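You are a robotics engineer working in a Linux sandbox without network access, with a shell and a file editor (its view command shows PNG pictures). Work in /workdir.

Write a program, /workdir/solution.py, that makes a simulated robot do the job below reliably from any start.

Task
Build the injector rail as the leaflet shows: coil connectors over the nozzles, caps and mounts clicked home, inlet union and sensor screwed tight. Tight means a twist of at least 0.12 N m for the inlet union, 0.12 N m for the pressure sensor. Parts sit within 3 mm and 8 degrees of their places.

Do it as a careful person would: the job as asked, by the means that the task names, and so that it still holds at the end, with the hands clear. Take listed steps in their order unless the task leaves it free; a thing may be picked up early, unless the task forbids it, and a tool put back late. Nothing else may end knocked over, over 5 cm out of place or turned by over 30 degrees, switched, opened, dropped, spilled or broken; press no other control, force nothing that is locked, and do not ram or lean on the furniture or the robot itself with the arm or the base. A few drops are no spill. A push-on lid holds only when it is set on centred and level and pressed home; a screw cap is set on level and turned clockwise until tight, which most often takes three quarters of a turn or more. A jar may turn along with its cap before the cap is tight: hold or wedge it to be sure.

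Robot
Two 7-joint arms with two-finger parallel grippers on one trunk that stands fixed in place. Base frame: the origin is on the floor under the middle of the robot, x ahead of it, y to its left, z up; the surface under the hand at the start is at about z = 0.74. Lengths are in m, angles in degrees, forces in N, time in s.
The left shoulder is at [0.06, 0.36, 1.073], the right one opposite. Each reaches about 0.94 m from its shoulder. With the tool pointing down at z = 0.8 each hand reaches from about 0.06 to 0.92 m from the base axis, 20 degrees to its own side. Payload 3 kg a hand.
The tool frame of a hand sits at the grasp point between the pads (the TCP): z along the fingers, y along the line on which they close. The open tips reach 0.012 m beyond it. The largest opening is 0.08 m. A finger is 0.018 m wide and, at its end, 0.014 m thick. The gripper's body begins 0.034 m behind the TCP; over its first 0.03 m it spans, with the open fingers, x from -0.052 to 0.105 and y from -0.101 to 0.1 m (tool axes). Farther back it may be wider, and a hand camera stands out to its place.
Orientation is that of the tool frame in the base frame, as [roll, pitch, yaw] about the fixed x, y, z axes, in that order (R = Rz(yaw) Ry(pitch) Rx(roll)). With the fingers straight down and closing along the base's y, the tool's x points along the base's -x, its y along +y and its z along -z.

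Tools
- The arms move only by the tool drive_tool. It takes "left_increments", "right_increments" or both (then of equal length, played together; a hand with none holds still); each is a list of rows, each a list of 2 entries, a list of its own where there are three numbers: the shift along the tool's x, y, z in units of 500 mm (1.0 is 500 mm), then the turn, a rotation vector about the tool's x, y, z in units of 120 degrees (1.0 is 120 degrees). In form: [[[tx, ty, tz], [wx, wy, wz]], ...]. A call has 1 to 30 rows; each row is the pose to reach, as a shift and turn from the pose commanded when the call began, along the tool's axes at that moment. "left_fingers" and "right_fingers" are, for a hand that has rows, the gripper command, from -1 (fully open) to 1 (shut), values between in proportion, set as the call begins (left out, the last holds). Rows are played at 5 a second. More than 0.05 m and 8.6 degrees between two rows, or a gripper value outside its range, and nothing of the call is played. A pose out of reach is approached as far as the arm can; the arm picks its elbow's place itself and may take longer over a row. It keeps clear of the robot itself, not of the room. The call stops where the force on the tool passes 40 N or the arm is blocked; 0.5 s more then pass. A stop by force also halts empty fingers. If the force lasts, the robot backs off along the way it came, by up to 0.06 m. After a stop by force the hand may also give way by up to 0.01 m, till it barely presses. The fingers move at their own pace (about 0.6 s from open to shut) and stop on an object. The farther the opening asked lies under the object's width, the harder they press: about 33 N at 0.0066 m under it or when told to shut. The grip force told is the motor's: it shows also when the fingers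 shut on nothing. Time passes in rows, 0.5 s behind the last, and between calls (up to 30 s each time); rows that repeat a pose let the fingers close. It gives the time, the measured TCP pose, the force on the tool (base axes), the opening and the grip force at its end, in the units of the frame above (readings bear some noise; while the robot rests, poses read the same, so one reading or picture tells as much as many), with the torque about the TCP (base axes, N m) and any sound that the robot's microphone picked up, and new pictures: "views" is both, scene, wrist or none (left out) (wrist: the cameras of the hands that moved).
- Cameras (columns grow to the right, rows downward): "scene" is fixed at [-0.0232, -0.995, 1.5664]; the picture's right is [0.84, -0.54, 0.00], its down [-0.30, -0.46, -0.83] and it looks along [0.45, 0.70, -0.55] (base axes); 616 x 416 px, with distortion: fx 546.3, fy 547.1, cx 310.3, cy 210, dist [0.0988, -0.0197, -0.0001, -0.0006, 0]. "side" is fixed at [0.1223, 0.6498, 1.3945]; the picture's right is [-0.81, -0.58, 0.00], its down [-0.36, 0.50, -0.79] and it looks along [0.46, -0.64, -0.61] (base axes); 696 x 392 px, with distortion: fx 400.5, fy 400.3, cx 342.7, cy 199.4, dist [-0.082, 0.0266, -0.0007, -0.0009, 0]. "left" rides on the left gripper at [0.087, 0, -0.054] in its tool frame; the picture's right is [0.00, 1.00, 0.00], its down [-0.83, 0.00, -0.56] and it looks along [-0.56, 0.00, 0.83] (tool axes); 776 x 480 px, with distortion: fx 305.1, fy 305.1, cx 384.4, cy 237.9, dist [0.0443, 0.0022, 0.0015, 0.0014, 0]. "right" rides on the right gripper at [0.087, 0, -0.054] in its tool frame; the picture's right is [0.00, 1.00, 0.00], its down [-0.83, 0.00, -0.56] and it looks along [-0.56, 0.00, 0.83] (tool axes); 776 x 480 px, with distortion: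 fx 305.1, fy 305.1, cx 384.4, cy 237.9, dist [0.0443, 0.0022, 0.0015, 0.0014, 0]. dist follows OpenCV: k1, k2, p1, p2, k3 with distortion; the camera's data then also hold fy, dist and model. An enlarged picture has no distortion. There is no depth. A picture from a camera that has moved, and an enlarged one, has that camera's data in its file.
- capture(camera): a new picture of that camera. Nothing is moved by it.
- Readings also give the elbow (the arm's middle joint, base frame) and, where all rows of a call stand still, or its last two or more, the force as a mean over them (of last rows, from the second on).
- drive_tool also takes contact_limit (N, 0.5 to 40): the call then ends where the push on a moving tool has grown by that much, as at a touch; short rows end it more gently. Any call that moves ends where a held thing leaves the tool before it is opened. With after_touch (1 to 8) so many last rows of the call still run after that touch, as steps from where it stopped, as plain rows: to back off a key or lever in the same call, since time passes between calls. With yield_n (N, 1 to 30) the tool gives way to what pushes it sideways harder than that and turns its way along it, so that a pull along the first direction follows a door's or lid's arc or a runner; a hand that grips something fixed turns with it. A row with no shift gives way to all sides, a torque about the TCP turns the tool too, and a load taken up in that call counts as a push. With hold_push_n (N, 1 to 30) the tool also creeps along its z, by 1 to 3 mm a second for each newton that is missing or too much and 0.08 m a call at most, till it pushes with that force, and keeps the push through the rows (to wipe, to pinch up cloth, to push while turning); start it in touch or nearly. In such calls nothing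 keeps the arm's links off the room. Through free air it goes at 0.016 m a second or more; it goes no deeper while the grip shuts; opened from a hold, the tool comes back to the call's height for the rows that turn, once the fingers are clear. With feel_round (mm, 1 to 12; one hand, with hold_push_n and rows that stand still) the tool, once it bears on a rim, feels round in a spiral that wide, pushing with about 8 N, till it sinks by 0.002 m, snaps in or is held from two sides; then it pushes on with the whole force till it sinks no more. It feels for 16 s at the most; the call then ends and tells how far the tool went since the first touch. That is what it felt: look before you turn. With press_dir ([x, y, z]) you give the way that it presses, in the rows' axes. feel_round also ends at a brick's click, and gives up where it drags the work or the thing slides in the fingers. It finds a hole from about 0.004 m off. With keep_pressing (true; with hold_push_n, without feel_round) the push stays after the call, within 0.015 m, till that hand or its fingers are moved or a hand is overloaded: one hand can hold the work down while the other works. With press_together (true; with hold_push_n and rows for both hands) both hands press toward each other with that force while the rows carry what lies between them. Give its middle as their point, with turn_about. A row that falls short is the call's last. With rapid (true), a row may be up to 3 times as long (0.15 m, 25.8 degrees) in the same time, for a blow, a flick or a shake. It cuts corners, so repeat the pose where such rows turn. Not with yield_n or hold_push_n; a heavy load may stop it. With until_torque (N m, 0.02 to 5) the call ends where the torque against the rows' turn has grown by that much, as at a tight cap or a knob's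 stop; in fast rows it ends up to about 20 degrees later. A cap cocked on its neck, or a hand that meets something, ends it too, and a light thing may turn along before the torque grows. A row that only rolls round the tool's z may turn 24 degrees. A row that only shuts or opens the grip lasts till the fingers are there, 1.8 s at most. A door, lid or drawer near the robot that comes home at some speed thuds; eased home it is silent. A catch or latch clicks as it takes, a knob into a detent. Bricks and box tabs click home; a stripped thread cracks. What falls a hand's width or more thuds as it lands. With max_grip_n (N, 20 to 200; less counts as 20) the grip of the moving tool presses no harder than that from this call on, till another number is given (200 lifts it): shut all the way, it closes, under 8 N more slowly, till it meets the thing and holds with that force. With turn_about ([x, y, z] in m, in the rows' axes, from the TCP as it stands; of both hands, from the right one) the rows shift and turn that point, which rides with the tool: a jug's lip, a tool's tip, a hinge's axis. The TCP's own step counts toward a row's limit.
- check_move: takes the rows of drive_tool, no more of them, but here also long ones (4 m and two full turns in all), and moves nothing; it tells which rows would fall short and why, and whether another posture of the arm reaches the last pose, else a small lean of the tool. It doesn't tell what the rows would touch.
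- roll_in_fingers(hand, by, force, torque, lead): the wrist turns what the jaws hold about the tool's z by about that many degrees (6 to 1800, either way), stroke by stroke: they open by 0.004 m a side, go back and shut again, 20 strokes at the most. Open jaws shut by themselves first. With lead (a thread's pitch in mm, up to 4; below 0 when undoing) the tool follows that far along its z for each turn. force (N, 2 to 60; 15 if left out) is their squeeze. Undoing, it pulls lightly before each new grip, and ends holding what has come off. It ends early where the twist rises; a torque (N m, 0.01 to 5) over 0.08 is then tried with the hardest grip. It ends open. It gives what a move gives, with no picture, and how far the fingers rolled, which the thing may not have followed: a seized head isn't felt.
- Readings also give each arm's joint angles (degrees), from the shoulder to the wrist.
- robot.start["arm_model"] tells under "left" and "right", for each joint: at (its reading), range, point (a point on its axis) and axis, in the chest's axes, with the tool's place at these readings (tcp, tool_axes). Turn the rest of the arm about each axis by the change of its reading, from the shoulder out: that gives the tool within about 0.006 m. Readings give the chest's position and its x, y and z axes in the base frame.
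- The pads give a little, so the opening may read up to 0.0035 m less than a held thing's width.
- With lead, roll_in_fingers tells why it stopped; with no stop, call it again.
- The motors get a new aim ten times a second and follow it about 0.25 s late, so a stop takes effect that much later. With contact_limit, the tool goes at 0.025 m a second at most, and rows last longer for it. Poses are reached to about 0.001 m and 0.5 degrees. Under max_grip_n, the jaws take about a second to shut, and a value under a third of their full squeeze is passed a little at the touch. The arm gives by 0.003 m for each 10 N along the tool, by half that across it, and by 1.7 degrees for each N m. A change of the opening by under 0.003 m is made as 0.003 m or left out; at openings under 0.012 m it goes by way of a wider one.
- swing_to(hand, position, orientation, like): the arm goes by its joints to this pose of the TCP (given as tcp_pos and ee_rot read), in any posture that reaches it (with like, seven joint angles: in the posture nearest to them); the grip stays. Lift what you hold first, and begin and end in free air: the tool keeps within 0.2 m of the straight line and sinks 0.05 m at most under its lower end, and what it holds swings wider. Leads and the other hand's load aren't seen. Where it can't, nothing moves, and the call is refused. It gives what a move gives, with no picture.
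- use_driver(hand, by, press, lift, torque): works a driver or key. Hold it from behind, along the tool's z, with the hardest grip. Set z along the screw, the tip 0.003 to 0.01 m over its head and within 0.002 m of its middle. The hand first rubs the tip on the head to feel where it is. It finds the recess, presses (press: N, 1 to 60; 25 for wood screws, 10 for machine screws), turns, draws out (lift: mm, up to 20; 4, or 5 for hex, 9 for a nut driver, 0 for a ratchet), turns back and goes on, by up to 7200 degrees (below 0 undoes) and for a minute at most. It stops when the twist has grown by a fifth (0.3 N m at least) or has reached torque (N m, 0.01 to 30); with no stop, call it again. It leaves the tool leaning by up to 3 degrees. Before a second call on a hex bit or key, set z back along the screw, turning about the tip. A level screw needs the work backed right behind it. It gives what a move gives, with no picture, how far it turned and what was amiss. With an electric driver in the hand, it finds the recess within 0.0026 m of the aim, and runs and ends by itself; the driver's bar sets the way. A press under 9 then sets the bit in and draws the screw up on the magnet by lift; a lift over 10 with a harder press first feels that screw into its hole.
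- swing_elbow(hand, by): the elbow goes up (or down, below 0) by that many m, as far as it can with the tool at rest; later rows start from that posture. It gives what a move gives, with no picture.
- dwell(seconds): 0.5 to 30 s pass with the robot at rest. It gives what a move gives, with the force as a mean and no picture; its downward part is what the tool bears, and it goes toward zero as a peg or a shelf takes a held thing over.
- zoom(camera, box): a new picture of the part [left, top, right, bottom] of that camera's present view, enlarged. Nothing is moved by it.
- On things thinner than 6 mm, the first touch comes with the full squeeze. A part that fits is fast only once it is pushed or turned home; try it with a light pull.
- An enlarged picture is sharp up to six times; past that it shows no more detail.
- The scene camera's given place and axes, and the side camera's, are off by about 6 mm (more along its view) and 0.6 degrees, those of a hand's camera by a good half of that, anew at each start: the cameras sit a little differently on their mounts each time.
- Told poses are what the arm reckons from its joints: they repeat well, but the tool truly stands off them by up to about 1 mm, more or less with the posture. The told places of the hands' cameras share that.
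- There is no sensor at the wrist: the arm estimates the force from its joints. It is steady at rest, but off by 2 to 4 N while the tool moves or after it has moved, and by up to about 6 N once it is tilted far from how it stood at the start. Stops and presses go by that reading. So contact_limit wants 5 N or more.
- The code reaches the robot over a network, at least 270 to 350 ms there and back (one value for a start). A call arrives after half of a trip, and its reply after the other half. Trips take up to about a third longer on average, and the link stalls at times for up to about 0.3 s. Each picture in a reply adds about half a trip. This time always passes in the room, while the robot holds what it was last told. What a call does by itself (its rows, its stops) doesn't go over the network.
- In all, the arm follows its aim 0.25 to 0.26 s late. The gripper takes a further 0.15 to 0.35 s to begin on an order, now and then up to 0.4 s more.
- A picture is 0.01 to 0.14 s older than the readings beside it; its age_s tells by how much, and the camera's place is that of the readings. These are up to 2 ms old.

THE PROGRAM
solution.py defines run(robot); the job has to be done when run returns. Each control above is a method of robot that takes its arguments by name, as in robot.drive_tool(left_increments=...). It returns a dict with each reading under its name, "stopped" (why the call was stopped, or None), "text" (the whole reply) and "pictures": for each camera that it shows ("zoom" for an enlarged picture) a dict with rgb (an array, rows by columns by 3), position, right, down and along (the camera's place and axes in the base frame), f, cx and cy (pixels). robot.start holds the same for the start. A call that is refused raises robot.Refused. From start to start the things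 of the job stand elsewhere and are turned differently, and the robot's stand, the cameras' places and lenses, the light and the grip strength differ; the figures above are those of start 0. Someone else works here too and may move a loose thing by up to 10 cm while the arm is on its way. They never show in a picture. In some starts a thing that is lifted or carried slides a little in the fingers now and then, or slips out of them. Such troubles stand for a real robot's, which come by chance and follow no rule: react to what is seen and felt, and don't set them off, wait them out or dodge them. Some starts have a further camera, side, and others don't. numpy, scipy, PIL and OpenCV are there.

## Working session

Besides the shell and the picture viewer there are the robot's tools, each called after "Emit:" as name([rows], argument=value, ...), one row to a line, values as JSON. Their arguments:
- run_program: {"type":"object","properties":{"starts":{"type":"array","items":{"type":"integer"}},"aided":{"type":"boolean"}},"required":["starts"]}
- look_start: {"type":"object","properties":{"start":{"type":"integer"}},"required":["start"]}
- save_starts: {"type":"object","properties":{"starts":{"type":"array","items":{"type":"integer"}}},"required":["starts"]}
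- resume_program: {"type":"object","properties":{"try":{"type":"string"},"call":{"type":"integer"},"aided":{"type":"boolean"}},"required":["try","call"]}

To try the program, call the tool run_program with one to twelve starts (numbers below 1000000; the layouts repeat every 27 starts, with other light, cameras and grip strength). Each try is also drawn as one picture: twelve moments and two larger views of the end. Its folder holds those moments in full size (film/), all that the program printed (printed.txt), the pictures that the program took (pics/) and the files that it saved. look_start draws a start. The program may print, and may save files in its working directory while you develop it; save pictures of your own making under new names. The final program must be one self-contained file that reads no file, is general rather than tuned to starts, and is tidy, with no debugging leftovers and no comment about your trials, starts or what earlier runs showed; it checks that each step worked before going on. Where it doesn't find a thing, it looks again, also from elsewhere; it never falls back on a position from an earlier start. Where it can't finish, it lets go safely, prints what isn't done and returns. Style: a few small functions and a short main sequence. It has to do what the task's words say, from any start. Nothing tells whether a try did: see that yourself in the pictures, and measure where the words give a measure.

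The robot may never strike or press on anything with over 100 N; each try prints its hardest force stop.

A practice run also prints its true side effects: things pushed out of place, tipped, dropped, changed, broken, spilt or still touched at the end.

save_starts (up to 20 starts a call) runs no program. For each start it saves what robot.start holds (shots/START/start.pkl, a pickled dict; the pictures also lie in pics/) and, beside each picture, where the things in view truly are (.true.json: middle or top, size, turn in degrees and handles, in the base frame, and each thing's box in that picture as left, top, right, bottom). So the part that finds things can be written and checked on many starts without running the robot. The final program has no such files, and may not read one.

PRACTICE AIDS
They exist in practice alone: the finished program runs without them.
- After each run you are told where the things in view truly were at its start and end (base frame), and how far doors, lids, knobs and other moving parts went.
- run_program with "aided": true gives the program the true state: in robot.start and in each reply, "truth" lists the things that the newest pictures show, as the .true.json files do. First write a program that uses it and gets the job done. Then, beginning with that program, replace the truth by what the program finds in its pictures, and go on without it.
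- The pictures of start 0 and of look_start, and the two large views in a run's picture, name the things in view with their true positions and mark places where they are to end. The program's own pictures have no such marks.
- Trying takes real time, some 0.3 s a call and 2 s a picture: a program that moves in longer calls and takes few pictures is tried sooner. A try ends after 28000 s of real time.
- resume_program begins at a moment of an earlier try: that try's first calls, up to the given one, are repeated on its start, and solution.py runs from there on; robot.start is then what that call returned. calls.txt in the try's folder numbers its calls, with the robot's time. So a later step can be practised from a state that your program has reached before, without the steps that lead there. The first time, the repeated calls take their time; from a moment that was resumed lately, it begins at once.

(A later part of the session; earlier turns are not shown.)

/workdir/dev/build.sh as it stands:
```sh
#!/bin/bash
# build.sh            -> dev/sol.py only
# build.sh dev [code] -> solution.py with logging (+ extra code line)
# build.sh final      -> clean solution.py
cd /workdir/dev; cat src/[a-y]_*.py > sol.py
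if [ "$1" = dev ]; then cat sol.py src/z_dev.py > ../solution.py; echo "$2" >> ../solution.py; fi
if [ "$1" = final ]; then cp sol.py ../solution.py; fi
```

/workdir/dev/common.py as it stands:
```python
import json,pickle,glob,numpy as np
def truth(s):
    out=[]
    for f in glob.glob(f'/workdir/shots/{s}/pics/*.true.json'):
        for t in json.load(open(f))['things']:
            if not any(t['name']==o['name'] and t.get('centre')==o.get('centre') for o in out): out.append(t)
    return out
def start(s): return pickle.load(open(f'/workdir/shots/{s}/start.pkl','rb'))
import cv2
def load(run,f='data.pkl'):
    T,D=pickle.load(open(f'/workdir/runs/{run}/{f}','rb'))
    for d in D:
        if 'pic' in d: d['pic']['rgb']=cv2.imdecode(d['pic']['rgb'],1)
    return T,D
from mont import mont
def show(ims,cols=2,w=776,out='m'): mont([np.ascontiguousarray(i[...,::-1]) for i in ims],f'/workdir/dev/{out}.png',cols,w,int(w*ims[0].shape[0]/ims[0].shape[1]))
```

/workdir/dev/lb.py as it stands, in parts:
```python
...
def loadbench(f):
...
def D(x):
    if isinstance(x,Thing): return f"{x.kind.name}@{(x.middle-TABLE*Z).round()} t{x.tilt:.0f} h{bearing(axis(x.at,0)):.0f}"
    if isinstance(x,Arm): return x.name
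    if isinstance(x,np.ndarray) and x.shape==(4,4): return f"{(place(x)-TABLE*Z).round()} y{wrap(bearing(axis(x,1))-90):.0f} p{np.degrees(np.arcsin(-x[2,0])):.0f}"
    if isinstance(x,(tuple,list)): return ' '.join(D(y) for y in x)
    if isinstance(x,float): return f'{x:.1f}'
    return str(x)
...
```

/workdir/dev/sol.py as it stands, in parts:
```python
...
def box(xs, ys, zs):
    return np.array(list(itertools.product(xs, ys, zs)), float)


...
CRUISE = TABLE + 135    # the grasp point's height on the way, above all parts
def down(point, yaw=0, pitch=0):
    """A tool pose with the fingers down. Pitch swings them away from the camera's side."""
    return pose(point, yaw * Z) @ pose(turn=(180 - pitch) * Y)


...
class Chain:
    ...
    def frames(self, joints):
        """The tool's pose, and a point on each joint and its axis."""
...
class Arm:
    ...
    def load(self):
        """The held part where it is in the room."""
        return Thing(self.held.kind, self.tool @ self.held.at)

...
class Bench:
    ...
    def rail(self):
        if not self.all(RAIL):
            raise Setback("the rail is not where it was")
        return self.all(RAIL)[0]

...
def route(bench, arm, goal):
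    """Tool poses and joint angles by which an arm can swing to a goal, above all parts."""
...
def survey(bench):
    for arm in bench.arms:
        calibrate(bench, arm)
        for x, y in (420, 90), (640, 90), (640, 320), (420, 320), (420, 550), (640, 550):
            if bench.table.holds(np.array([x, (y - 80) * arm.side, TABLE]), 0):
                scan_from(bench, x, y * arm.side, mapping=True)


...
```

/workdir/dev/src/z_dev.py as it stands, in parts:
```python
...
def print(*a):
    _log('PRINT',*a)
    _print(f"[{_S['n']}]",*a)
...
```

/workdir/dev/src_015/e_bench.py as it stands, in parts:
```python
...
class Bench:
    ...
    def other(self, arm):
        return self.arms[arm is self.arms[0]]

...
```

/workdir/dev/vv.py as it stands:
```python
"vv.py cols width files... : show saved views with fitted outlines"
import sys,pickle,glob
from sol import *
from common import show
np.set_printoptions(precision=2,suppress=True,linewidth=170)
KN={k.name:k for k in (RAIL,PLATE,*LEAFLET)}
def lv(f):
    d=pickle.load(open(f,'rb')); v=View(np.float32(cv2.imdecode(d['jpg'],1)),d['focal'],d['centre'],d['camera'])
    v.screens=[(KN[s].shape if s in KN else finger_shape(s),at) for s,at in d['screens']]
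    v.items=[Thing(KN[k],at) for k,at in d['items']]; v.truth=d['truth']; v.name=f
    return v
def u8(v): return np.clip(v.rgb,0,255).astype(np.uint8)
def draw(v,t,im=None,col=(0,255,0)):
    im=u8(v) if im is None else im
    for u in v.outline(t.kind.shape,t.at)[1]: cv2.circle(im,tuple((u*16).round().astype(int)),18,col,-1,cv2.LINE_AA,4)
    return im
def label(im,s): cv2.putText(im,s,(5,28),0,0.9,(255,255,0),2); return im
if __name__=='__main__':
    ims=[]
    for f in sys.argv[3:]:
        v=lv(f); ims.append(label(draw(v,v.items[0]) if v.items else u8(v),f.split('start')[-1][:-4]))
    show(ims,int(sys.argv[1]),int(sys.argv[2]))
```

```bash
cd /workdir/dev; ./build.sh dev; python -m pyflakes ../solution.py 2>/dev/null
```

```text
(no output)
```

Emit:
run_program(starts=[1,3,4,5,6,9], aided=true)

```text
start 1: the program ran to its end; ended at 261 s after 138 calls; force stops 0; side effects: none; picture: runs/017_start1/film.png
truly, at the start (base frame, m): rail body middle [0.548, -0.141, 0.771], turned -153.0 degrees; plunger middle [0.644, -0.26, 0.757], turned -15.0 degrees; injector coil middle [0.706, 0.22, 0.754], turned -138.0 degrees; plunger middle [0.434, -0.289, 0.757], turned 71.0 degrees; injector coil middle [0.772, -0.044, 0.754], turned -35.0 degrees; plunger middle [0.778, -0.287, 0.757], turned -43.0 degrees; injector coil middle [0.626, 0.264, 0.754], turned 146.0 degrees; plunger middle [0.56, -0.423, 0.757], turned -125.0 degrees; injector coil middle [0.705, 0.1, 0.754], turned -127.0 degrees; rubber mount middle [0.815, -0.172, 0.75], turned -133.0 degrees; rubber mount middle [0.471, -0.319, 0.75], turned -80.0 degrees; inlet union middle [0.821, -0.418, 0.749], turned 67.0 degrees; pressure sensor middle [0.713, -0.083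, 0.751], turned -73.0 degrees; coil cap middle [0.762, 0.027, 0.748], turned -96.0 degrees; coil cap middle [0.559, 0.009, 0.748], turned 175.0 degrees; coil cap middle [0.499, 0.04, 0.748], turned 28.0 degrees
truly, at the end (base frame, m): rail body middle [0.55, -0.142, 0.771], turned -154.0 degrees; plunger middle [0.644, -0.26, 0.757], turned -15.0 degrees; injector coil middle [0.706, 0.22, 0.754], turned -138.0 degrees; plunger middle [0.434, -0.289, 0.757], turned 71.0 degrees; injector coil middle [0.772, -0.044, 0.754], turned -35.0 degrees; plunger middle [0.778, -0.287, 0.757], turned -43.0 degrees; injector coil middle [0.626, 0.264, 0.754], turned 146.0 degrees; plunger middle [0.56, -0.423, 0.757], turned -125.0 degrees; injector coil middle [0.705, 0.1, 0.754], turned -127.0 degrees; rubber mount middle [0.455, -0.05, 0.75], turned -135.0 degrees; rubber mount middle [0.621, -0.146, 0.763], turned -65.0 degrees; inlet union middle [0.821, -0.418, 0.749], turned 67.0 degrees; pressure sensor middle [0.713, -0.083, 0.751], turned -73.0 degrees; coil cap middle [0.762, 0.027, 0.748], turned -96.0 degrees; coil cap middle [0.559, 0.009, 0.748], turned 175.0 degrees; coil cap middle [0.499, 0.04, 0.748], turned 28.0 degrees
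[112] Setback: swing_to was refused: it found no way there; nothing moved.
[114] Setback: swing_to was refused: it found no way there; nothing moved.
[116] Setback: swing_to was refused: it found no way there; nothing moved.
[118] Setback: swing_to was refused: it found no way there; nothing moved.
[120] Setback: swing_to was refused: it found no way there; nothing moved.
[122] Setback: swing_to was refused: it found no way there; nothing moved.
[124] Setback: swing_to was refused: it found no way there; nothing moved.
[126] Setback: swing_to was refused: it found no way there; nothing moved.
[128] Setback: swing_to was refused: it found no way there; nothing moved.
[130] Setback: swing_to was refused: it found no way there; nothing moved.
[132] Setback: swing_to was refused: it found no way there; nothing moved.
[132] Stopped: the rubber mount could not be fitted. Not done: rubber mount, inlet union, pressure sensor, plunger, plunger, plunger, plunger, coil, coil, coil, coil, cap, cap, cap, cap
[138] END real 310 cpu 59

start 3: the program ran to its end; ended at 1521 s after 557 calls; force stops 0; side effects: none; picture: runs/017_start3/film.png
truly, at the start (base frame, m): rail body middle [0.49, 0.051, 0.771], turned 91.0 degrees; plunger middle [0.72, -0.433, 0.757], turned -158.0 degrees; injector coil middle [0.571, -0.156, 0.754], turned -76.0 degrees; plunger middle [0.676, -0.138, 0.757], turned -179.0 degrees; injector coil middle [0.687, 0.301, 0.754], turned -34.0 degrees; plunger middle [0.803, -0.327, 0.757], turned -86.0 degrees; injector coil middle [0.817, 0.157, 0.754], turned 117.0 degrees; plunger middle [0.779, -0.239, 0.757], turned -60.0 degrees; injector coil middle [0.615, 0.304, 0.754], turned 107.0 degrees; rubber mount middle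 [0.601, -0.396, 0.75], turned -135.0 degrees; rubber mount middle [0.8, -0.143, 0.75], turned 107.0 degrees; inlet union middle [0.64, -0.004, 0.749], turned -80.0 degrees; pressure sensor middle [0.689, 0.067, 0.751], turned -82.0 degrees; coil cap middle [0.745, 0.011, 0.748], turned 82.0 degrees; coil cap middle [0.635, 0.108, 0.748], turned 6.0 degrees; coil cap middle [0.725, 0.145, 0.748], turned 175.0 degrees
truly, at the end (base frame, m): rail body middle [0.579, -0.079, 0.771], turned -5.0 degrees; plunger middle [0.527, -0.086, 0.79], turned -165.0 degrees; injector coil middle [0.561, -0.095, 0.781], turned -6.0 degrees; plunger middle [0.561, -0.089, 0.79], turned -129.0 degrees; injector coil middle [0.526, -0.092, 0.781], turned -5.0 degrees; plunger middle [0.63, -0.095, 0.79], turned -88.0 degrees; injector coil middle [0.595, -0.098, 0.781], turned -4.0 degrees; plunger middle [0.595, -0.092, 0.79], turned -66.0 degrees; injector coil middle [0.629, -0.101, 0.781], turned -4.0 degrees; rubber mount middle [0.644, -0.049, 0.763], turned -98.0 degrees; rubber mount middle [0.52, -0.039, 0.763], turned 89.0 degrees; inlet union middle [0.483, -0.083, 0.781], turned 136.0 degrees; pressure sensor middle [0.674, -0.099, 0.781], turned 138.0 degrees; coil cap middle [0.629, -0.095, 0.803], turned 76.0 degrees; coil cap middle [0.561, -0.089, 0.803], turned 16.0 degrees; coil cap middle [0.595, -0.092, 0.803], turned 174.0 degrees
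[169] Setback: the inlet union did not go into its seat.
[208] Setback: the inlet union cannot be put in as it is held.
[403] Setback: the coil slipped out of the left hand.
[556] The rail is built.
[557] END real 1740 cpu 261

start 4: the program ran to its end; ended at 1154 s after 437 calls; force stops 0; side effects: none; picture: runs/017_start4/film.png
truly, at the start (base frame, m): rail body middle [0.793, 0.102, 0.771], turned -88.0 degrees; plunger middle [0.451, -0.07, 0.757], turned -76.0 degrees; injector coil middle [0.677, 0.179, 0.754], turned 171.0 degrees; plunger middle [0.525, -0.267, 0.757], turned -79.0 degrees; injector coil middle [0.697, 0.473, 0.754], turned -178.0 degrees; plunger middle [0.749, -0.272, 0.757], turned 125.0 degrees; injector coil middle [0.604, 0.56, 0.754], turned -19.0 degrees; plunger middle [0.632, 0.128, 0.757], turned -93.0 degrees; injector coil middle [0.586, 0.189, 0.754], turned 104.0 degrees; rubber mount middle [0.577, -0.078, 0.75], turned -70.0 degrees; rubber mount middle [0.535, 0.018, 0.75], turned -7.0 degrees; inlet union middle [0.63, 0.027, 0.749], turned 106.0 degrees; pressure sensor middle [0.692, 0.091, 0.751], turned -174.0 degrees; coil cap middle [0.786, 0.39, 0.748], turned -154.0 degrees; coil cap middle [0.647, 0.407, 0.748], turned 68.0 degrees; coil cap middle [0.845, 0.372, 0.748], turned 90.0 degrees
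truly, at the end (base frame, m): rail body middle [0.757, 0.116, 0.771], turned -101.0 degrees; plunger middle [0.749, 0.135, 0.79], turned -72.0 degrees; injector coil middle [0.737, 0.103, 0.781], turned -101.0 degrees; plunger middle [0.736, 0.068, 0.79], turned 1.0 degrees; injector coil middle [0.731, 0.07, 0.781], turned -100.0 degrees; plunger middle [0.743, 0.101, 0.79], turned 167.0 degrees; injector coil middle [0.751, 0.17, 0.781], turned -102.0 degrees; plunger middle [0.756, 0.169, 0.79], turned -103.0 degrees; injector coil middle [0.744, 0.136, 0.781], turned -101.0 degrees; rubber mount middle [0.78, 0.048, 0.763], turned -25.0 degrees; rubber mount middle [0.804, 0.17, 0.763], turned -10.0 degrees; inlet union middle [0.764, 0.212, 0.781], turned -167.0 degrees; pressure sensor middle [0.727, 0.024, 0.781], turned -74.0 degrees; coil cap middle [0.743, 0.102, 0.803], turned -168.0 degrees; coil cap middle [0.756, 0.168, 0.803], turned 56.0 degrees; coil cap middle [0.736, 0.068, 0.803], turned 49.0 degrees
[436] The rail is built.
[437] END real 1224 cpu 144

start 5: the program ran to its end; ended at 1220 s after 478 calls; force stops 0; side effects: none; picture: runs/017_start5/film.png
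truly, at the start (base frame, m): rail body middle [0.645, 0.068, 0.771], turned 177.0 degrees; plunger middle [0.584, 0.164, 0.757], turned 159.0 degrees; injector coil middle [0.569, -0.094, 0.754], turned 65.0 degrees; plunger middle [0.359, -0.248, 0.757], turned -7.0 degrees; injector coil middle [0.604, 0.352, 0.754], turned 7.0 degrees; plunger middle [0.54, -0.032, 0.757], turned 18.0 degrees; injector coil middle [0.529, 0.395, 0.754], turned -161.0 degrees; plunger middle [0.458, -0.151, 0.757], turned 117.0 degrees; injector coil middle [0.606, 0.223, 0.754], turned -70.0 degrees; rubber mount middle [0.434, -0.042, 0.75], turned -99.0 degrees; rubber mount middle [0.727, -0.083, 0.75], turned -180.0 degrees; inlet union middle [0.673, -0.276, 0.749], turned -176.0 degrees; pressure sensor middle [0.679, -0.434, 0.751], turned -39.0 degrees; coil cap middle [0.716, 0.361, 0.748], turned -35.0 degrees; coil cap middle [0.544, -0.155, 0.748], turned -10.0 degrees; coil cap middle [0.642, 0.272, 0.748], turned 65.0 degrees
truly, at the end (base frame, m): rail body middle [0.644, 0.07, 0.771], turned 164.0 degrees; plunger middle [0.696, 0.067, 0.79], turned -175.0 degrees; injector coil middle [0.665, 0.082, 0.781], turned 165.0 degrees; plunger middle [0.597, 0.095, 0.79], turned -23.0 degrees; injector coil middle [0.599, 0.1, 0.781], turned 165.0 degrees; plunger middle [0.663, 0.076, 0.79], turned 31.0 degrees; injector coil middle [0.698, 0.073, 0.781], turned 164.0 degrees; plunger middle [0.63, 0.086, 0.79], turned 131.0 degrees; injector coil middle [0.632, 0.091, 0.781], turned 165.0 degrees; rubber mount middle [0.574, 0.052, 0.763], turned -107.0 degrees; rubber mount middle [0.694, 0.019, 0.763], turned -93.0 degrees; inlet union middle [0.739,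 0.055, 0.781], turned -106.0 degrees; pressure sensor middle [0.554, 0.107, 0.781], turned -53.0 degrees; coil cap middle [0.63, 0.085, 0.803], turned -41.0 degrees; coil cap middle [0.598, 0.095, 0.803], turned 93.0 degrees; coil cap middle [0.696, 0.067, 0.803], turned 58.0 degrees
[324] Setback: the coil slipped out of the left hand.
[367] Setback: the coil slipped out of the left hand.
[477] The rail is built.
[478] END real 1326 cpu 160

start 6: the program ran to its end; ended at 137 s after 86 calls; force stops 0; side effects: none; picture: runs/017_start6/film.png
truly, at the start (base frame, m): rail body middle [0.661, 0.09, 0.771], turned -90.0 degrees; plunger middle [0.832, 0.021, 0.757], turned 22.0 degrees; injector coil middle [0.513, 0.042, 0.754], turned -167.0 degrees; plunger middle [0.583, -0.072, 0.757], turned -40.0 degrees; injector coil middle [0.599, 0.27, 0.754], turned 120.0 degrees; plunger middle [0.774, -0.083, 0.757], turned -144.0 degrees; injector coil middle [0.577, 0.338, 0.754], turned 19.0 degrees; plunger middle [0.741, -0.005, 0.757], turned -125.0 degrees; injector coil middle [0.807, 0.435, 0.754], turned -44.0 degrees; rubber mount middle [0.56, -0.021, 0.75], turned -22.0 degrees; rubber mount middle [0.5, -0.354, 0.75], turned 110.0 degrees; inlet union middle [0.773, 0.127, 0.749], turned 93.0 degrees; pressure sensor middle [0.542, -0.101, 0.751], turned 84.0 degrees; coil cap middle [0.562, 0.187, 0.748], turned 113.0 degrees; coil cap middle [0.562, 0.114, 0.748], turned 55.0 degrees; coil cap middle [0.822, 0.094, 0.748], turned 167.0 degrees
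truly, at the end (base frame, m): rail body middle [0.661, 0.09, 0.771], turned -90.0 degrees; plunger middle [0.832, 0.021, 0.757], turned 22.0 degrees; injector coil middle [0.513, 0.042, 0.754], turned -167.0 degrees; plunger middle [0.583, -0.072, 0.757], turned -40.0 degrees; injector coil middle [0.599, 0.27, 0.754], turned 120.0 degrees; plunger middle [0.774, -0.083, 0.757], turned -144.0 degrees; injector coil middle [0.577, 0.338, 0.754], turned 19.0 degrees; plunger middle [0.741, -0.005, 0.757], turned -125.0 degrees; injector coil middle [0.807, 0.435, 0.754], turned -44.0 degrees; rubber mount middle [0.56, -0.021, 0.75], turned -22.0 degrees; rubber mount middle [0.461, -0.034, 0.75], turned -45.0 degrees; inlet union middle [0.773, 0.127, 0.749], turned 93.0 degrees; pressure sensor middle [0.542, -0.101, 0.751], turned 84.0 degrees; coil cap middle [0.562, 0.187, 0.748], turned 113.0 degrees; coil cap middle [0.562, 0.114, 0.748], turned 55.0 degrees; coil cap middle [0.822, 0.094, 0.748], turned 167.0 degrees
[59] Setback: swing_to was refused: it found no way there; nothing moved.
[61] Setback: swing_to was refused: it found no way there; nothing moved.
[63] Setback: swing_to was refused: it found no way there; nothing moved.
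[65] Setback: swing_to was refused: it found no way there; nothing moved.
[67] Setback: swing_to was refused: it found no way there; nothing moved.
[69] Setback: swing_to was refused: it found no way there; nothing moved.
[71] Setback: swing_to was refused: it found no way there; nothing moved.
[73] Setback: swing_to was refused: it found no way there; nothing moved.
[75] Setback: swing_to was refused: it found no way there; nothing moved.
[77] Setback: swing_to was refused: it found no way there; nothing moved.
[79] Setback: swing_to was refused: it found no way there; nothing moved.
[79] Stopped: the rubber mount could not be fitted. Not done: rubber mount, rubber mount, inlet union, pressure sensor, plunger, plunger, plunger, plunger, coil, coil, coil, coil, cap, cap, cap, cap
[86] END real 204 cpu 44

start 9: the program ran to its end; ended at 1916 s after 692 calls; force stops 0; side effects: none; picture: runs/017_start9/film.png
truly, at the start (base frame, m): rail body middle [0.768, -0.015, 0.771], turned 25.0 degrees; plunger middle [0.449, -0.251, 0.757], turned 128.0 degrees; injector coil middle [0.829, 0.174, 0.754], turned -89.0 degrees; plunger middle [0.666, -0.446, 0.757], turned 68.0 degrees; injector coil middle [0.667, 0.265, 0.754], turned -4.0 degrees; plunger middle [0.616, -0.076, 0.757], turned -127.0 degrees; injector coil middle [0.792, 0.117, 0.754], turned 50.0 degrees; plunger middle [0.673, -0.147, 0.757], turned -32.0 degrees; injector coil middle [0.477, 0.42, 0.754], turned 79.0 degrees; rubber mount middle [0.793, -0.231, 0.75], turned -121.0 degrees; rubber mount middle [0.615, -0.157, 0.75], turned -137.0 degrees; inlet union middle [0.793, -0.33, 0.749], turned -179.0 degrees; pressure sensor middle [0.418, -0.152, 0.751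], turned -42.0 degrees; coil cap middle [0.601, 0.115, 0.748], turned 149.0 degrees; coil cap middle [0.548, -0.05, 0.748], turned -20.0 degrees; coil cap middle [0.81, 0.44, 0.748], turned -174.0 degrees
truly, at the end (base frame, m): rail body middle [0.768, -0.015, 0.771], turned 25.0 degrees; plunger middle [0.449, -0.251, 0.757], turned 128.0 degrees; injector coil middle [0.829, 0.174, 0.754], turned -89.0 degrees; plunger middle [0.666, -0.446, 0.757], turned 68.0 degrees; injector coil middle [0.667, 0.265, 0.754], turned -4.0 degrees; plunger middle [0.616, -0.076, 0.757], turned -127.0 degrees; injector coil middle [0.792, 0.117, 0.754], turned 50.0 degrees; plunger middle [0.673, -0.147, 0.757], turned -32.0 degrees; injector coil middle [0.477, 0.42, 0.754], turned 79.0 degrees; rubber mount middle [0.793, -0.231, 0.75], turned -121.0 degrees; rubber mount middle [0.615, -0.157, 0.75], turned -137.0 degrees; inlet union middle [0.793, -0.33, 0.749], turned -179.0 degrees; pressure sensor middle [0.418, -0.152, 0.751], turned -42.0 degrees; coil cap middle [0.601, 0.115, 0.748], turned 149.0 degrees; coil cap middle [0.548, -0.05, 0.748], turned -20.0 degrees; coil cap middle [0.81, 0.44, 0.748], turned -174.0 degrees
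[692] Stopped: the rubber mount could not be fitted. Not done: rubber mount, rubber mount, inlet union, pressure sensor, plunger, plunger, plunger, plunger, coil, coil, coil, coil, cap, cap, cap, cap
[692] END real 2844 cpu 1474
```

```bash
cd /workdir; cat > dev/lg <<'E'
#!/bin/bash
# lg run from to [grep -v pattern]
awk -v a=$2 -v b=$3 '{n=substr($1,2)+0} n>=a&&n<=b' /workdir/runs/$1/log.txt | grep -v -E "${4:-zzzz}" | tr -s ' ' | cut -c1-230
E
chmod +x dev/lg; dev/lg 017_start1 100 113 missing; echo; dev/lg 017_start6 50 60 missing; echo; dev/lg 017_start3 140 212 missing
```

```text
[100 206s] < drive_tool right [450.3 -40.1 16.1] F [-0.1, -1.2, 1.2] op 23.2 ['stopped in row 7 (right hand): touch']
[102 210s] PICK rubber mount@[453.2 -37.2 9.8] t90 h135 left [444.9 -45.5 14.3] y45 p0 30.00
[105 216s] identify [453.2 -37.2 9.8] -> rubber mount@[453.5 -36. 9.4] t90 h163 1.02 [(0.74, 'rubber mount'), (0.44, 'rubber mount')]
[105 216s] PICK rubber mount@[453.5 -36. 9.4] t90 h163 left [450.1 -47.2 14. ] y73 p0 30.00
[107 219s] identify [453.5 -36. 9.4] -> rubber mount@[453.4 -36.3 9.6] t90 h163 1.03 [(0.74, 'rubber mount'), (0.47, 'rubber mount')]
[110 229s] < drive_tool left [449.8 -46.9 13. ] F [0.4, -1.3, 0.1] op 18.2 []
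[111 231s] HAND_OVER left rubber mount(62, 35.6)
[112 231s] PRINT Setback: swing_to was refused: it found no way there; nothing moved.
[112 231s] LOOK_ROUND Kind(name='rubber mount', shape=<<run_path>.Shape object at 0x7f79893596d0>, rests=((90, 0), (0, 0)), colour='', sides=0, top=29, flank=6.5, spots=[(-62, 35.6), (62, 35.6)], mouth=12, home=4.8, drop=0, joint=
[112 231s] SCAN left [448.8 -46.5 135.4] y73 p0
[113 231s] HAND_OVER left rubber mount(62, 35.6)

[51 91s] SCAN right [ 640.4 -359.7 230.1] y-0 p-0
[52 91s] PICK rubber mount@[ 500.5 -352.5 10. ] t90 h20 right [ 496.4 -341.5 14.6] y-70 p0 30.00
[54 95s] identify [ 500.5 -352.5 10. ] -> rubber mount@[ 500.1 -353.8 9.7] t90 h20 1.05 [(0.77, 'rubber mount'), (0.47, 'rubber mount')]
[57 104s] < drive_tool right [ 496.1 -342.4 14.1] F [-0.5, -0.2, -0.5] op 18.6 []
[58 107s] HAND_OVER right rubber mount(-62, 35.6)
[59 107s] PRINT Setback: swing_to was refused: it found no way there; nothing moved.
[59 107s] LOOK_ROUND Kind(name='rubber mount', shape=<<run_path>.Shape object at 0x7fb1867596d0>, rests=((90, 0), (0, 0)), colour='', sides=0, top=29, flank=6.5, spots=[(-62, 35.6), (62, 35.6)], mouth=12, home=4.8, drop=0, joint='
[59 107s] SCAN right [ 496.5 -343.1 135.2] y-70 p0
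[60 107s] HAND_OVER right rubber mount(-62, 35.6)

[142 310s] INSPECT rubber mount(62, 35.6)
[143 310s] fit follow 0.69 [ 0. -0.3 0.7] [-0.2 -0.1 0. ]
[144 310s] presence rubber mount 0.38
[144 310s] PICK inlet union@[639.7 -4.5 10.5] t101 h-87 left [649.4 -2.8 14.1] y-170 p0 29.92
[146 316s] identify [639.7 -4.5 10.5] -> inlet union@[639.4 -4. 10. ] t100 h-86 0.98 [(0.69, 'inlet union'), (0.68, 'inlet union')]
[149 327s] < drive_tool left [648.6 -2.1 14.3] F [0.7, -1.1, 1.6] op 21.6 []
[150 330s] HAND_OVER left inlet union(-96, -11.5)
[152 333s] fit check_grip 0.70 [0.4 0.2 0.1] [ 0.1 0.7 -0.5]
[155 341s] fit hand_over 0.69 [-0.5 0.2 -0.9] [-0.4 -0. -0.2]
[157 346s] < drive_tool right [601. -21.1 170.9] F [-0.9, 1.0, -2.3] op 11.3 []
[159 349s] INSERT right inlet union(-96, -11.5)
[162 356s] fit check_grip 0.65 [-0.1 -0.1 0. ] [0. 0.3 0.1]
[163 356s] fit follow 0.66 [-0.4 1. 0. ] [ 0.2 -0.2 -0. ]
[165 363s] fit check_grip 0.64 [ 0. -0. -0.] [ 0.1 -0.1 -0.2]
[166 363s] fit follow 0.63 [ 0.2 0.1 -0.6] [ 0.3 0.1 -0.2]
[168 370s] < drive_tool right [502.4 -45. 59.5] F [1.3, -0.1, 1.1] op 10.5 ['stopped in row 8 (right hand): touch']
[168 370s] depth 1.0 xy [-96.2 -11.3]
[169 387s] < drive_tool right [502.1 -45.3 59.3] F [3.1, -4.7, 9.2] op 10.4 ['the right tool went since the first touch: [-0.0003, -0.0004, -0.0002]']
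[169 387s] depth 1.2 xy [-96.5 -11. ]
[169 387s] PRINT Setback: the inlet union did not go into its seat.
[169 387s] LOOK_ROUND Kind(name='inlet union', shape=<<run_path>.Shape object at 0x7fd9d4db6fd0>, rests=((100.5, 30), (100.5, 10), (100.5, 50), (90, 0), (90, 30), (0, 0)), colour='brass', sides=6, top=33, flank=10, spots=[(-96, -1
[170 390s] SCAN right [501. -43.3 130.3] y91 p0
[172 390s] identify [501.9 -4.7 12. ] -> None None [(0.49, 'plunger'), (0.41, 'plunger')]
[173 390s] identify [423.3 58.9 12. ] -> None None [(0.51, 'cap'), (0.48, 'plunger')]
[174 390s] identify [449.5 47.7 12. ] -> None None [(0.49, 'plunger'), (0.49, 'cap')]
[175 390s] identify [511.3 12.1 12. ] -> None None [(0.56, 'inlet union'), (0.54, 'plunger')]
[176 390s] identify [492.6 12.1 12. ] -> None None [(0.58, 'inlet union'), (0.51, 'plunger')]
[177 390s] identify [522.5 -17.8 12. ] -> None None [(0.51, 'plunger'), (0.44, 'plunger')]
[178 390s] identify [429. 19.6 12. ] -> None None [(0.5, 'cap'), (0.48, 'plunger')]
[179 390s] identify [445.8 29. 12. ] -> None None [(0.49, 'cap'), (0.47, 'plunger')]
[180 390s] identify [526.2 -36.5 12. ] -> None None [(0.5, 'plunger'), (0.44, 'plunger')]
[181 390s] identify [483.2 -12.2 12. ] -> None None [(0.5, 'plunger'), (0.42, 'plunger')]
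[182 390s] identify [473.9 -34.6 12. ] -> None None [(0.51, 'plunger'), (0.41, 'plunger')]
[183 390s] identify [477.6 23.4 12. ] -> None None [(0.48, 'plunger'), (0.47, 'inlet union')]
[184 390s] identify [466.4 57. 12. ] -> None None [(0.61, 'plunger'), (0.5, 'inlet union')]
[185 390s] identify [507.5 -38.4 12. ] -> None None [(0.51, 'plunger'), (0.43, 'plunger')]
[186 390s] identify [526.2 23.4 12. ] -> None None [(0.56, 'inlet union'), (0.53, 'inlet union')]
[187 390s] identify [408.4 -34.6 12. ] -> None None [(0.48, 'plunger'), (0.39, 'plunger')]
[188 390s] identify [417.7 77.6 12. ] -> None None [(0.51, 'plunger'), (0.48, 'plunger')]
[189 390s] identify [434.6 -38.4 12. ] -> None None [(0.47, 'plunger'), (0.38, 'plunger')]
[190 390s] identify [455.1 -38.4 12. ] -> None None [(0.47, 'plunger'), (0.41, 'plunger')]
[191 390s] identify [530. 4.7 12. ] -> None None [(0.48, 'plunger'), (0.42, 'plunger')]
[192 390s] identify [419.6 2.8 12. ] -> None None [(0.48, 'plunger'), (0.45, 'plunger')]
[193 390s] identify [531.9 42.1 12. ] -> None None [(0.56, 'inlet union'), (0.53, 'inlet union')]
[194 390s] identify [412.1 -15.9 12. ] -> None None [(0.48, 'plunger'), (0.39, 'plunger')]
[195 390s] identify [415.9 40.2 12. ] -> None None [(0.5, 'cap'), (0.48, 'plunger')]
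[196 390s] identify [440.2 68.3 12. ] -> None None [(0.56, 'plunger'), (0.48, 'plunger')]
[197 456s] < swing_to right [570.2 -57.5 230.2] F [2.0, 1.4, -1.8] op 10.4 ['heard: thud']
[197 456s] SCAN right [570.2 -57.5 230.2] y0 p0
[199 456s] identify [710. -63.6 12. ] -> None None [(0.45, 'inlet union'), (0.44, 'inlet union')]
[200 456s] identify [733. -31.1 12. ] -> None None [(0.49, 'inlet union'), (0.47, 'inlet union')]
[201 456s] identify [733. -90.5 12. ] -> None None [(0.46, 'inlet union'), (0.45, 'inlet union')]
[202 456s] identify [723.5 -48.3 12. ] -> None None [(0.44, 'inlet union'), (0.44, 'inlet union')]
[203 456s] identify [729.2 -71.3 12. ] -> None None [(0.44, 'inlet union'), (0.44, 'inlet union')]
[204 456s] identify [698.6 -48.3 12. ] -> None None [(0.58, 'plunger'), (0.44, 'inlet union')]
[204 456s] INSERT right inlet union(-96, -11.5)
[206 510s] fit check_grip 0.54 [ 7. -0. -1.6] [ 6. 33.4 19.2]
[206 510s] BARE_PLACE right
[208 514s] fit check_grip 0.52 [ 6.5 1.1 -1.3] [ 0.6 33.6 -0.6]
[208 514s] PRINT Setback: the inlet union cannot be put in as it is held.
[208 514s] LOOK_ROUND Kind(name='inlet union', shape=<<run_path>.Shape object at 0x7fd9d4db6fd0>, rests=((100.5, 30), (100.5, 10), (100.5, 50), (90, 0), (90, 30), (0, 0)), colour='brass', sides=6, top=33, flank=10, spots=[(-96, -1
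[208 514s] SCAN right [470.2 60.8 134.9] y45 p0
[209 514s] SET_DOWN right
[209 514s] BARE_PLACE right
```

```bash
cd /workdir; dev/lg 017_start9 0 95 | cut -c1-250| head -100
```

```text
[6 7s] SCAN left [420. 89.6 229.8] y0 p0
[8 7s] identify [ 416.3 -149.4 12. ] -> pressure sensor@[ 418.2 -151.2 11.5] t90 h48 0.79 [(0.54, 'pressure sensor'), (0.41, 'plunger')]
[9 7s] identify [592.4 116.7 12. ] -> cap@[600.9 115. 8.2] t0 h0 1.03 [(0.75, 'cap'), (0.69, 'cap')]
[10 7s] identify [464.2 405.7 12. ] -> coil@[476.9 420.1 14.2] t0 h80 0.91 [(0.63, 'coil'), (0.53, 'coil')]
[11 7s] identify [540.7 -44.1 12. ] -> cap@[548. -49.3 8.2] t0 h1 1.01 [(0.74, 'cap'), (0.66, 'cap')]
[12 7s] identify [680.5 107.1 12. ] -> cap@[694. 106.9 8.3] t0 h2 1.02 [(0.73, 'cap'), (0.63, 'cap')]
[13 7s] identify [ 598.2 -139.8 12. ] -> rubber mount@[ 615.3 -157.2 9.7] t90 h133 0.88 [(0.65, 'rubber mount'), (0.56, 'cap')]
[14 7s] identify [605.8 -69. 12. ] -> plunger@[615.4 -75.6 17. ] t0 h-2 1.07 [(0.76, 'plunger'), (0.56, 'plunger')]
[15 7s] identify [ 445. -239.4 12. ] -> None None [(0.68, 'plunger'), (0.55, 'plunger')]
[16 7s] identify [646. 254.5 12. ] -> None None [(0.69, 'coil'), (0.53, 'cap')]
[17 7s] identify [ 401. -120.7 12. ] -> None None [(0.41, 'inlet union'), (0.38, 'plunger')]
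[17 7s] missing ['rubber mount', 'inlet union', 'plunger', 'coil', 'cap'] large ['parts plate@[ 673.1 -283.4 7.3] t0 h90', 'rail@[766.7 -16.4 31.5] t0 h25'] table 328 -398 606 [834 806 762 924 924 926 926 702 792 866]
[18 45s] SCAN left [640.2 90.1 229.8] y0 p0
[20 45s] identify [799. 120.5 12. ] -> coil@[791.8 117. 14.1] t0 h51 0.96 [(0.68, 'coil'), (0.6, 'coil')]
[21 45s] identify [825.8 174.1 12. ] -> coil@[828.4 174.1 14. ] t0 h-89 0.98 [(0.7, 'coil'), (0.6, 'coil')]
[22 45s] identify [672.7 281.3 12. ] -> coil@[667.5 265.6 14. ] t0 h-3 0.96 [(0.65, 'coil'), (0.57, 'coil')]
[23 45s] identify [ 682.3 -164.7 12. ] -> plunger@[ 672.6 -145.8 17.2] t0 h-1 1.07 [(0.78, 'plunger'), (0.56, 'plunger')]
[24 45s] identify [ 609.5 -132.1 12. ] -> None None [(0.61, 'rubber mount'), (0.46, 'cap')]
[25 45s] identify [ 707.2 -176.2 12. ] -> None None [(0.6, 'plunger'), (0.39, 'cap')]
[25 45s] missing ['rubber mount', 'inlet union', 'plunger', 'cap'] large ['parts plate@[ 673.1 -283.4 7.3] t0 h90', 'rail@[766.7 -16.4 31.5] t0 h25'] table 328 -398 606 [916 916 916 924 924 924 926 930 932 998]
[26 60s] SCAN left [640.8 319.3 229.9] y0 p0
[28 60s] identify [802.9 438.6 12. ] -> cap@[809.3 439.6 8.2] t0 h2 1.0 [(0.73, 'cap'), (0.65, 'cap')]
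[29 60s] identify [783.8 149.5 12. ] -> None None [(0.43, 'plunger'), (0.42, 'plunger')]
[30 60s] identify [663.2 295. 12. ] -> None None [(0.42, 'plunger'), (0.33, 'plunger')]
[31 60s] identify [824. 201.2 12. ] -> None None [(0.34, 'plunger'), (0.31, 'plunger')]
[31 60s] missing ['rubber mount', 'inlet union', 'plunger'] large ['parts plate@[ 673.1 -283.4 7.3] t0 h90', 'rail@[766.7 -16.4 31.5] t0 h25'] table 328 -398 606 [916 916 918 924 924 924 928 928 932 998]
[32 75s] SCAN left [419.2 319.8 229.8] y0 p0
[34 75s] identify [653.6 296.9 12. ] -> None None [(0.41, 'plunger'), (0.39, 'coil')]
[34 75s] missing ['rubber mount', 'inlet union', 'plunger'] large ['parts plate@[ 673.1 -283.4 7.3] t0 h90', 'rail@[766.7 -16.4 31.5] t0 h25'] table 328 -398 606 [916 916 918 924 924 924 928 928 932 998]
[35 80s] SCAN left [420.1 476.3 229.9] y0 p0
[37 80s] identify [466.1 443.4 12. ] -> None None [(0.36, 'plunger'), (0.34, 'plunger')]
[37 80s] missing ['rubber mount', 'inlet union', 'plunger'] large ['parts plate@[ 673.1 -283.4 7.3] t0 h90', 'rail@[766.7 -16.4 31.5] t0 h25'] table 328 -398 606 [916 916 918 924 924 924 928 928 932 998]
[38 86s] SCAN left [639.9 475.9 229.9] y0 p-0
[40 86s] identify [663.1 303.6 12. ] -> None None [(0.52, 'cap'), (0.48, 'plunger')]
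[40 86s] missing ['rubber mount', 'inlet union', 'plunger'] large ['parts plate@[ 673.1 -283.4 7.3] t0 h90', 'rail@[766.7 -16.4 31.5] t0 h25'] table 328 -398 606 [916 916 918 924 924 924 928 928 932 998]
[46 96s] SCAN right [420.2 -89.9 230.5] y0 p0
[48 96s] identify [ 684.7 -118.7 12. ] -> None None [(0.42, 'inlet union'), (0.42, 'inlet union')]
[49 96s] identify [636.8 -97.6 12. ] -> None None [(0.41, 'inlet union'), (0.4, 'inlet union')]
[50 96s] identify [ 669.4 -107.2 12. ] -> None None [(0.4, 'inlet union'), (0.39, 'inlet union')]
[51 96s] identify [583.1 -32.4 12. ] -> None None [(0.39, 'inlet union'), (0.38, 'inlet union')]
[52 96s] identify [623.4 69.2 12. ] -> None None [(0.42, 'inlet union'), (0.41, 'inlet union')]
[53 96s] identify [665.6 13.6 12. ] -> None None [(0.41, 'inlet union'), (0.4, 'inlet union')]
[54 96s] identify [523.7 -24.8 12. ] -> None None [(0.39, 'inlet union'), (0.38, 'inlet union')]
[55 96s] identify [ 636.8 -116.8 12. ] -> None None [(0.42, 'inlet union'), (0.41, 'inlet union')]
[56 96s] identify [ 573.5 -120.6 12. ] -> None None [(0.39, 'inlet union'), (0.38, 'inlet union')]
[57 96s] identify [ 665.6 -126.4 12. ] -> None None [(0.45, 'inlet union'), (0.43, 'inlet union')]
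[58 96s] identify [546.7 -24.8 12. ] -> None None [(0.41, 'cap'), (0.39, 'inlet union')]
[59 96s] identify [ 594.6 -183.9 12. ] -> None None [(0.39, 'inlet union'), (0.38, 'inlet union')]
[60 96s] identify [ 694.3 -101.5 12. ] -> None None [(0.42, 'inlet union'), (0.41, 'inlet union')]
[61 96s] identify [602.3 -93.8 12. ] -> None None [(0.46, 'inlet union'), (0.45, 'inlet union')]
[62 96s] identify [590.8 -61.2 12. ] -> None None [(0.41, 'inlet union'), (0.41, 'inlet union')]
[63 96s] identify [ 600.4 -116.8 12. ] -> None None [(0.39, 'inlet union'), (0.39, 'inlet union')]
[64 96s] identify [ 586.9 -139.8 12. ] -> None None [(0.52, 'rubber mount'), (0.43, 'cap')]
[65 96s] identify [ 619.5 -130.2 12. ] -> None None [(0.39, 'inlet union'), (0.39, 'inlet union')]
[66 96s] identify [577.4 128.6 12. ] -> None None [(0.55, 'cap'), (0.45, 'cap')]
[67 96s] identify [610. -59.3 12. ] -> None None [(0.43, 'inlet union'), (0.43, 'inlet union')]
[68 96s] identify [631. -5.6 12. ] -> None None [(0.4, 'inlet union'), (0.4, 'inlet union')]
[69 96s] identify [330. 130.6 12. ] -> None None [(0.4, 'plunger'), (0.4, 'inlet union')]
[70 96s] identify [562. 145.9 12. ] -> None None [(0.35, 'inlet union'), (0.34, 'inlet union')]
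[71 96s] identify [ 684.7 -166.7 12. ] -> None None [(0.46, 'inlet union'), (0.46, 'inlet union')]
[72 96s] identify [565.8 -68.9 12. ] -> None None [(0.58, 'cap'), (0.53, 'cap')]
[72 96s] missing ['rubber mount', 'inlet union', 'plunger'] large ['parts plate@[ 673.1 -283.4 7.3] t0 h90', 'rail@[766.7 -16.4 31.5] t0 h25'] table 312 -584 606 [904 916 916 914 916 922 922 924 928 928 940 998]
[73 182s] SCAN right [640.7 -90.2 230. ] y0 p-0
[75 182s] identify [ 674.7 -191.6 12. ] -> None None [(0.39, 'inlet union'), (0.39, 'inlet union')]
[76 182s] identify [889.4 38.5 12. ] -> None None [(0.42, 'inlet union'), (0.4, 'inlet union')]
[77 182s] identify [ 644. -306.6 12. ] -> None None [(0.46, 'plunger'), (0.3, 'plunger')]
[78 182s] identify [ 655.5 -191.6 12. ] -> None None [(0.42, 'inlet union'), (0.41, 'inlet union')]
[79 182s] identify [ 645.9 -348.8 12. ] -> None None [(0.43, 'plunger'), (0.31, 'plunger')]
[80 182s] identify [ 636.3 -191.6 12. ] -> None None [(0.42, 'inlet union'), (0.41, 'inlet union')]
[81 182s] identify [ 624.8 -299. 12. ] -> None None [(0.43, 'plunger'), (0.38, 'plunger')]
[82 182s] identify [ 647.8 -222.3 12. ] -> None None [(0.38, 'plunger'), (0.32, 'plunger')]
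[83 182s] identify [ 647.8 -264.5 12. ] -> None None [(0.34, 'plunger'), (0.29, 'plunger')]
[84 182s] identify [ 624.8 -318.1 12. ] -> None None [(0.44, 'plunger'), (0.36, 'plunger')]
[85 182s] identify [ 624.8 -279.8 12. ] -> None None [(0.45, 'plunger'), (0.34, 'plunger')]
[86 182s] identify [893.2 11.7 12. ] -> None None [(0.4, 'plunger'), (0.4, 'inlet union')]
[87 182s] identify [ 624.8 -337.3 12. ] -> None None [(0.41, 'plunger'), (0.36, 'plunger')]
[88 182s] identify [ 624.8 -260.6 12. ] -> None None [(0.33, 'plunger'), (0.26, 'plunger')]
[89 182s] identify [ 621. -237.6 12. ] -> None None [(0.41, 'plunger'), (0.3, 'plunger')]
[90 182s] identify [ 621. -218.4 12. ] -> None None [(0.37, 'plunger'), (0.33, 'inlet union')]
[91 182s] identify [ 624.8 -356.5 12. ] -> None None [(0.46, 'plunger'), (0.4, 'plunger')]
[92 182s] identify [810.8 65.3 12. ] -> None None [(0.45, 'inlet union'), (0.44, 'inlet union')]
[93 182s] identify [645.9 -13.3 12. ] -> None None [(0.44, 'inlet union'), (0.44, 'inlet union')]
[94 182s] identify [766.7 44.2 12. ] -> None None [(0.42, 'inlet union'), (0.42, 'inlet union')]
[95 182s] identify [714.9 19.3 12. ] -> None None [(0.43, 'inlet union'), (0.42, 'inlet union')]
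```

```bash
cd /workdir/dev; export OMP_NUM_THREADS=1; ls ../runs/017_start9/pics | sed -n '60,100p' | tr '\n' ' '; R=../runs/017_start; python vv.py 3 520 ${R}9/v0047_scan.pkl ${R}9/v0074_scan.pkl ${R}9/v0007_scan.pkl ${R}3/v0165_check_grip.pkl ${R}3/v0171_scan.pkl ${R}3/v0198_scan.pkl
```

```text
039_zoom.png 042_zoom.json 042_zoom.png 043_zoom.json 043_zoom.png 045_zoom.json 045_zoom.png 047_zoom.json 047_zoom.png 050_zoom.json 050_zoom.png 051_zoom.json 051_zoom.png 055_zoom.json 055_zoom.png 056_zoom.json 056_zoom.png 057_zoom.json 057_zoom.png 059_zoom.json 059_zoom.png 060_zoom.json 060_zoom.png 061_zoom.json 061_zoom.png 063_zoom.json 063_zoom.png 064_zoom.json 064_zoom.png 066_zoom.json 066_zoom.png 067_zoom.json 067_zoom.png 069_zoom.json 069_zoom.png 070_zoom.json 070_zoom.png 071_zoom.json 071_zoom.png 073_zoom.json 073_zoom.png 
```

View /workdir/dev/m.png

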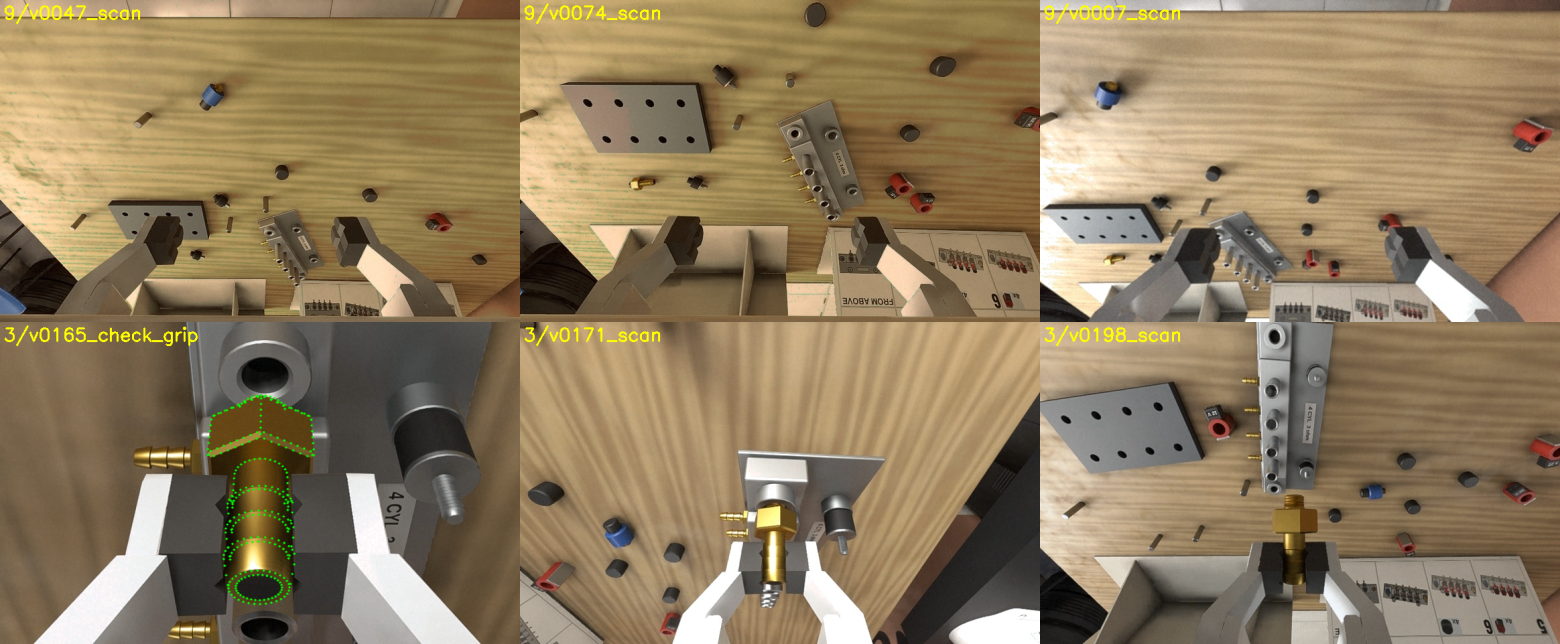

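```bash
cd /workdir/dev; export OMP_NUM_THREADS=1; ls ../runs/017_start9/pics | head -100 | grep png | tr '\n' ' '; cat > t13.py <<'E'
from lb import *
for f in ['../runs/017_start9/pics/047_zoom.png','../shots/9/pics/000_right.png']:
  im=cv2.imread(f)[...,::-1]; print(im.shape)
  w=im[80:220,100:-100].reshape(-1,3)
  for g in range(60,255,15):
    m=(w[:,1]>=g)&(w[:,1]<g+15)
    if m.sum()>50: print(g,m.sum(),np.percentile(w[m,0],[5,50,95]),np.percentile(w[m,2],[5,50,95]))
print([a[1] for a in pickle.load(open('../runs/017_start9/survey.pkl','rb'))['arms']])
show([cv2.imread(f)[...,::-1] for f in sorted(glob.glob('../runs/017_start9/pics/*.png'))[26:35]],3,500)
for f in ['../runs/017_start6/b0058.pkl','../runs/017_start1/b0111.pkl']:
    b=loadbench(f); a=[a for a in b.arms if a.held][0]
    point = max(box((420, 480, 540, 600), [0], [CRUISE + 25]),key=lambda point: min(norm((b.rail.cloud - point)[:, :2], axis=1).min(), 80))
    R=list(route(b,a,down(point,-90*a.side,45))); print(a.joints,D(a.other.tool),[(D(t),j) for t,j in R])
    for j in np.linspace(a.joints,R[0][1],7): print(D(a.chain.frames(j)[0]), a.chain.frames(j)[1][3].round())
E
python t13.py
```

```text
000_left.png 000_right.png 000_scene.png 000_side.png 003_zoom.png 004_zoom.png 005_zoom.png 008_zoom.png 009_zoom.png 011_zoom.png 012_zoom.png 013_zoom.png 015_zoom.png 016_zoom.png 017_zoom.png 018_zoom.png 020_zoom.png 021_zoom.png 024_zoom.png 025_zoom.png 026_zoom.png 027_zoom.png 029_zoom.png 030_zoom.png 031_zoom.png 034_zoom.png 035_zoom.png 036_zoom.png 037_zoom.png 039_zoom.png 042_zoom.png 043_zoom.png 045_zoom.png 047_zoom.png 050_zoom.png 051_zoom.png 055_zoom.png 056_zoom.png 057_zoom.png 059_zoom.png 060_zoom.png 061_zoom.png 063_zoom.png 064_zoom.png 066_zoom.png 067_zoom.png 069_zoom.png 070_zoom.png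 071_zoom.png 073_zoom.png (481, 776, 3)
60 5047 [76. 86. 97.] [41. 48. 53.]
75 6476 [ 92. 109. 118.] [53. 61. 66.]
90 18725 [117. 128. 136.] [65. 71. 77.]
105 21208 [134. 141. 149.] [75. 81. 88.]
120 12249 [150. 158. 165.] [ 88.  95. 101.]
135 12870 [165. 170. 178.] [100. 105. 112.]
150 868 [178. 182. 187.] [112. 116. 120.]
(480, 776, 3)
60 178 [147.85 179.   192.15] [26.   33.   41.15]
75 502 [170.05 204.   223.  ] [34.05 40.   54.  ]
90 2367 [228. 250. 255.] [43. 48. 51.]
105 18766 [252. 255. 255.] [50. 54. 58.]
120 17869 [253. 255. 255.] [58. 62. 68.]
135 16440 [252. 255. 255.] [68. 74. 97.]
150 13847 [252. 255. 255.] [79. 85. 91.]
165 9139 [253. 255. 255.] [ 90.  96. 102.]
180 1037 [253. 255. 255.] [101. 105. 115.]
[array([0.98, 1.  , 1.  ]), array([0.54, 1.  , 1.22])]
[  2.9   2.7  -0.7 149.9   0.2  26.9  72.1] [380. 350. 290.] y0 p-0 [('[420.   0. 160.] y90 p45', array([  33.87,    7.53,    7.12,  141.49,   93.05,   31.56, -133.37]))]
[ 497. -343.  136.] y-70 p0 [ 157. -356. 1385.]
[ 499. -288.  137.] y-43 p-5 [ 160. -345. 1383.]
[ 495. -231.  139.] y-17 p-4 [ 162. -333. 1382.]
[ 485. -172.  142.] y12 p4 [ 163. -321. 1380.]
[ 469. -113.  147.] y42 p17 [ 162. -308. 1379.]
[447. -55. 153.] y69 p33 [ 160. -296. 1377.]
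[420.  -0. 160.] y90 p45 [ 156. -283. 1376.]
[ 65.3  20.3 -18.9 124.5  10.7  36.7 111.8] [ 380. -350.  290.] y0 p-0 [('[420.   0. 160.] y-90 p45', array([  33.84,    7.59,    7.14,  141.45,   93.06,   31.56, -133.4 ]))]
[449. -46. 136.] y73 p0 [ 161.  205. 1342.]
[438. -41. 136.] y45 p-10 [ 165.  219. 1348.]
[429. -36. 139.] y18 p-13 [ 167.  233. 1354.]
[424. -31. 144.] y-9 p-5 [ 167.  247. 1360.]
[421. -23. 150.] y-42 p12 [ 166.  260. 1366.]
[420. -13. 155.] y-71 p32 [ 162.  272. 1371.]
[420.   0. 160.] y-90 p45 [ 156.  283. 1376.]
```

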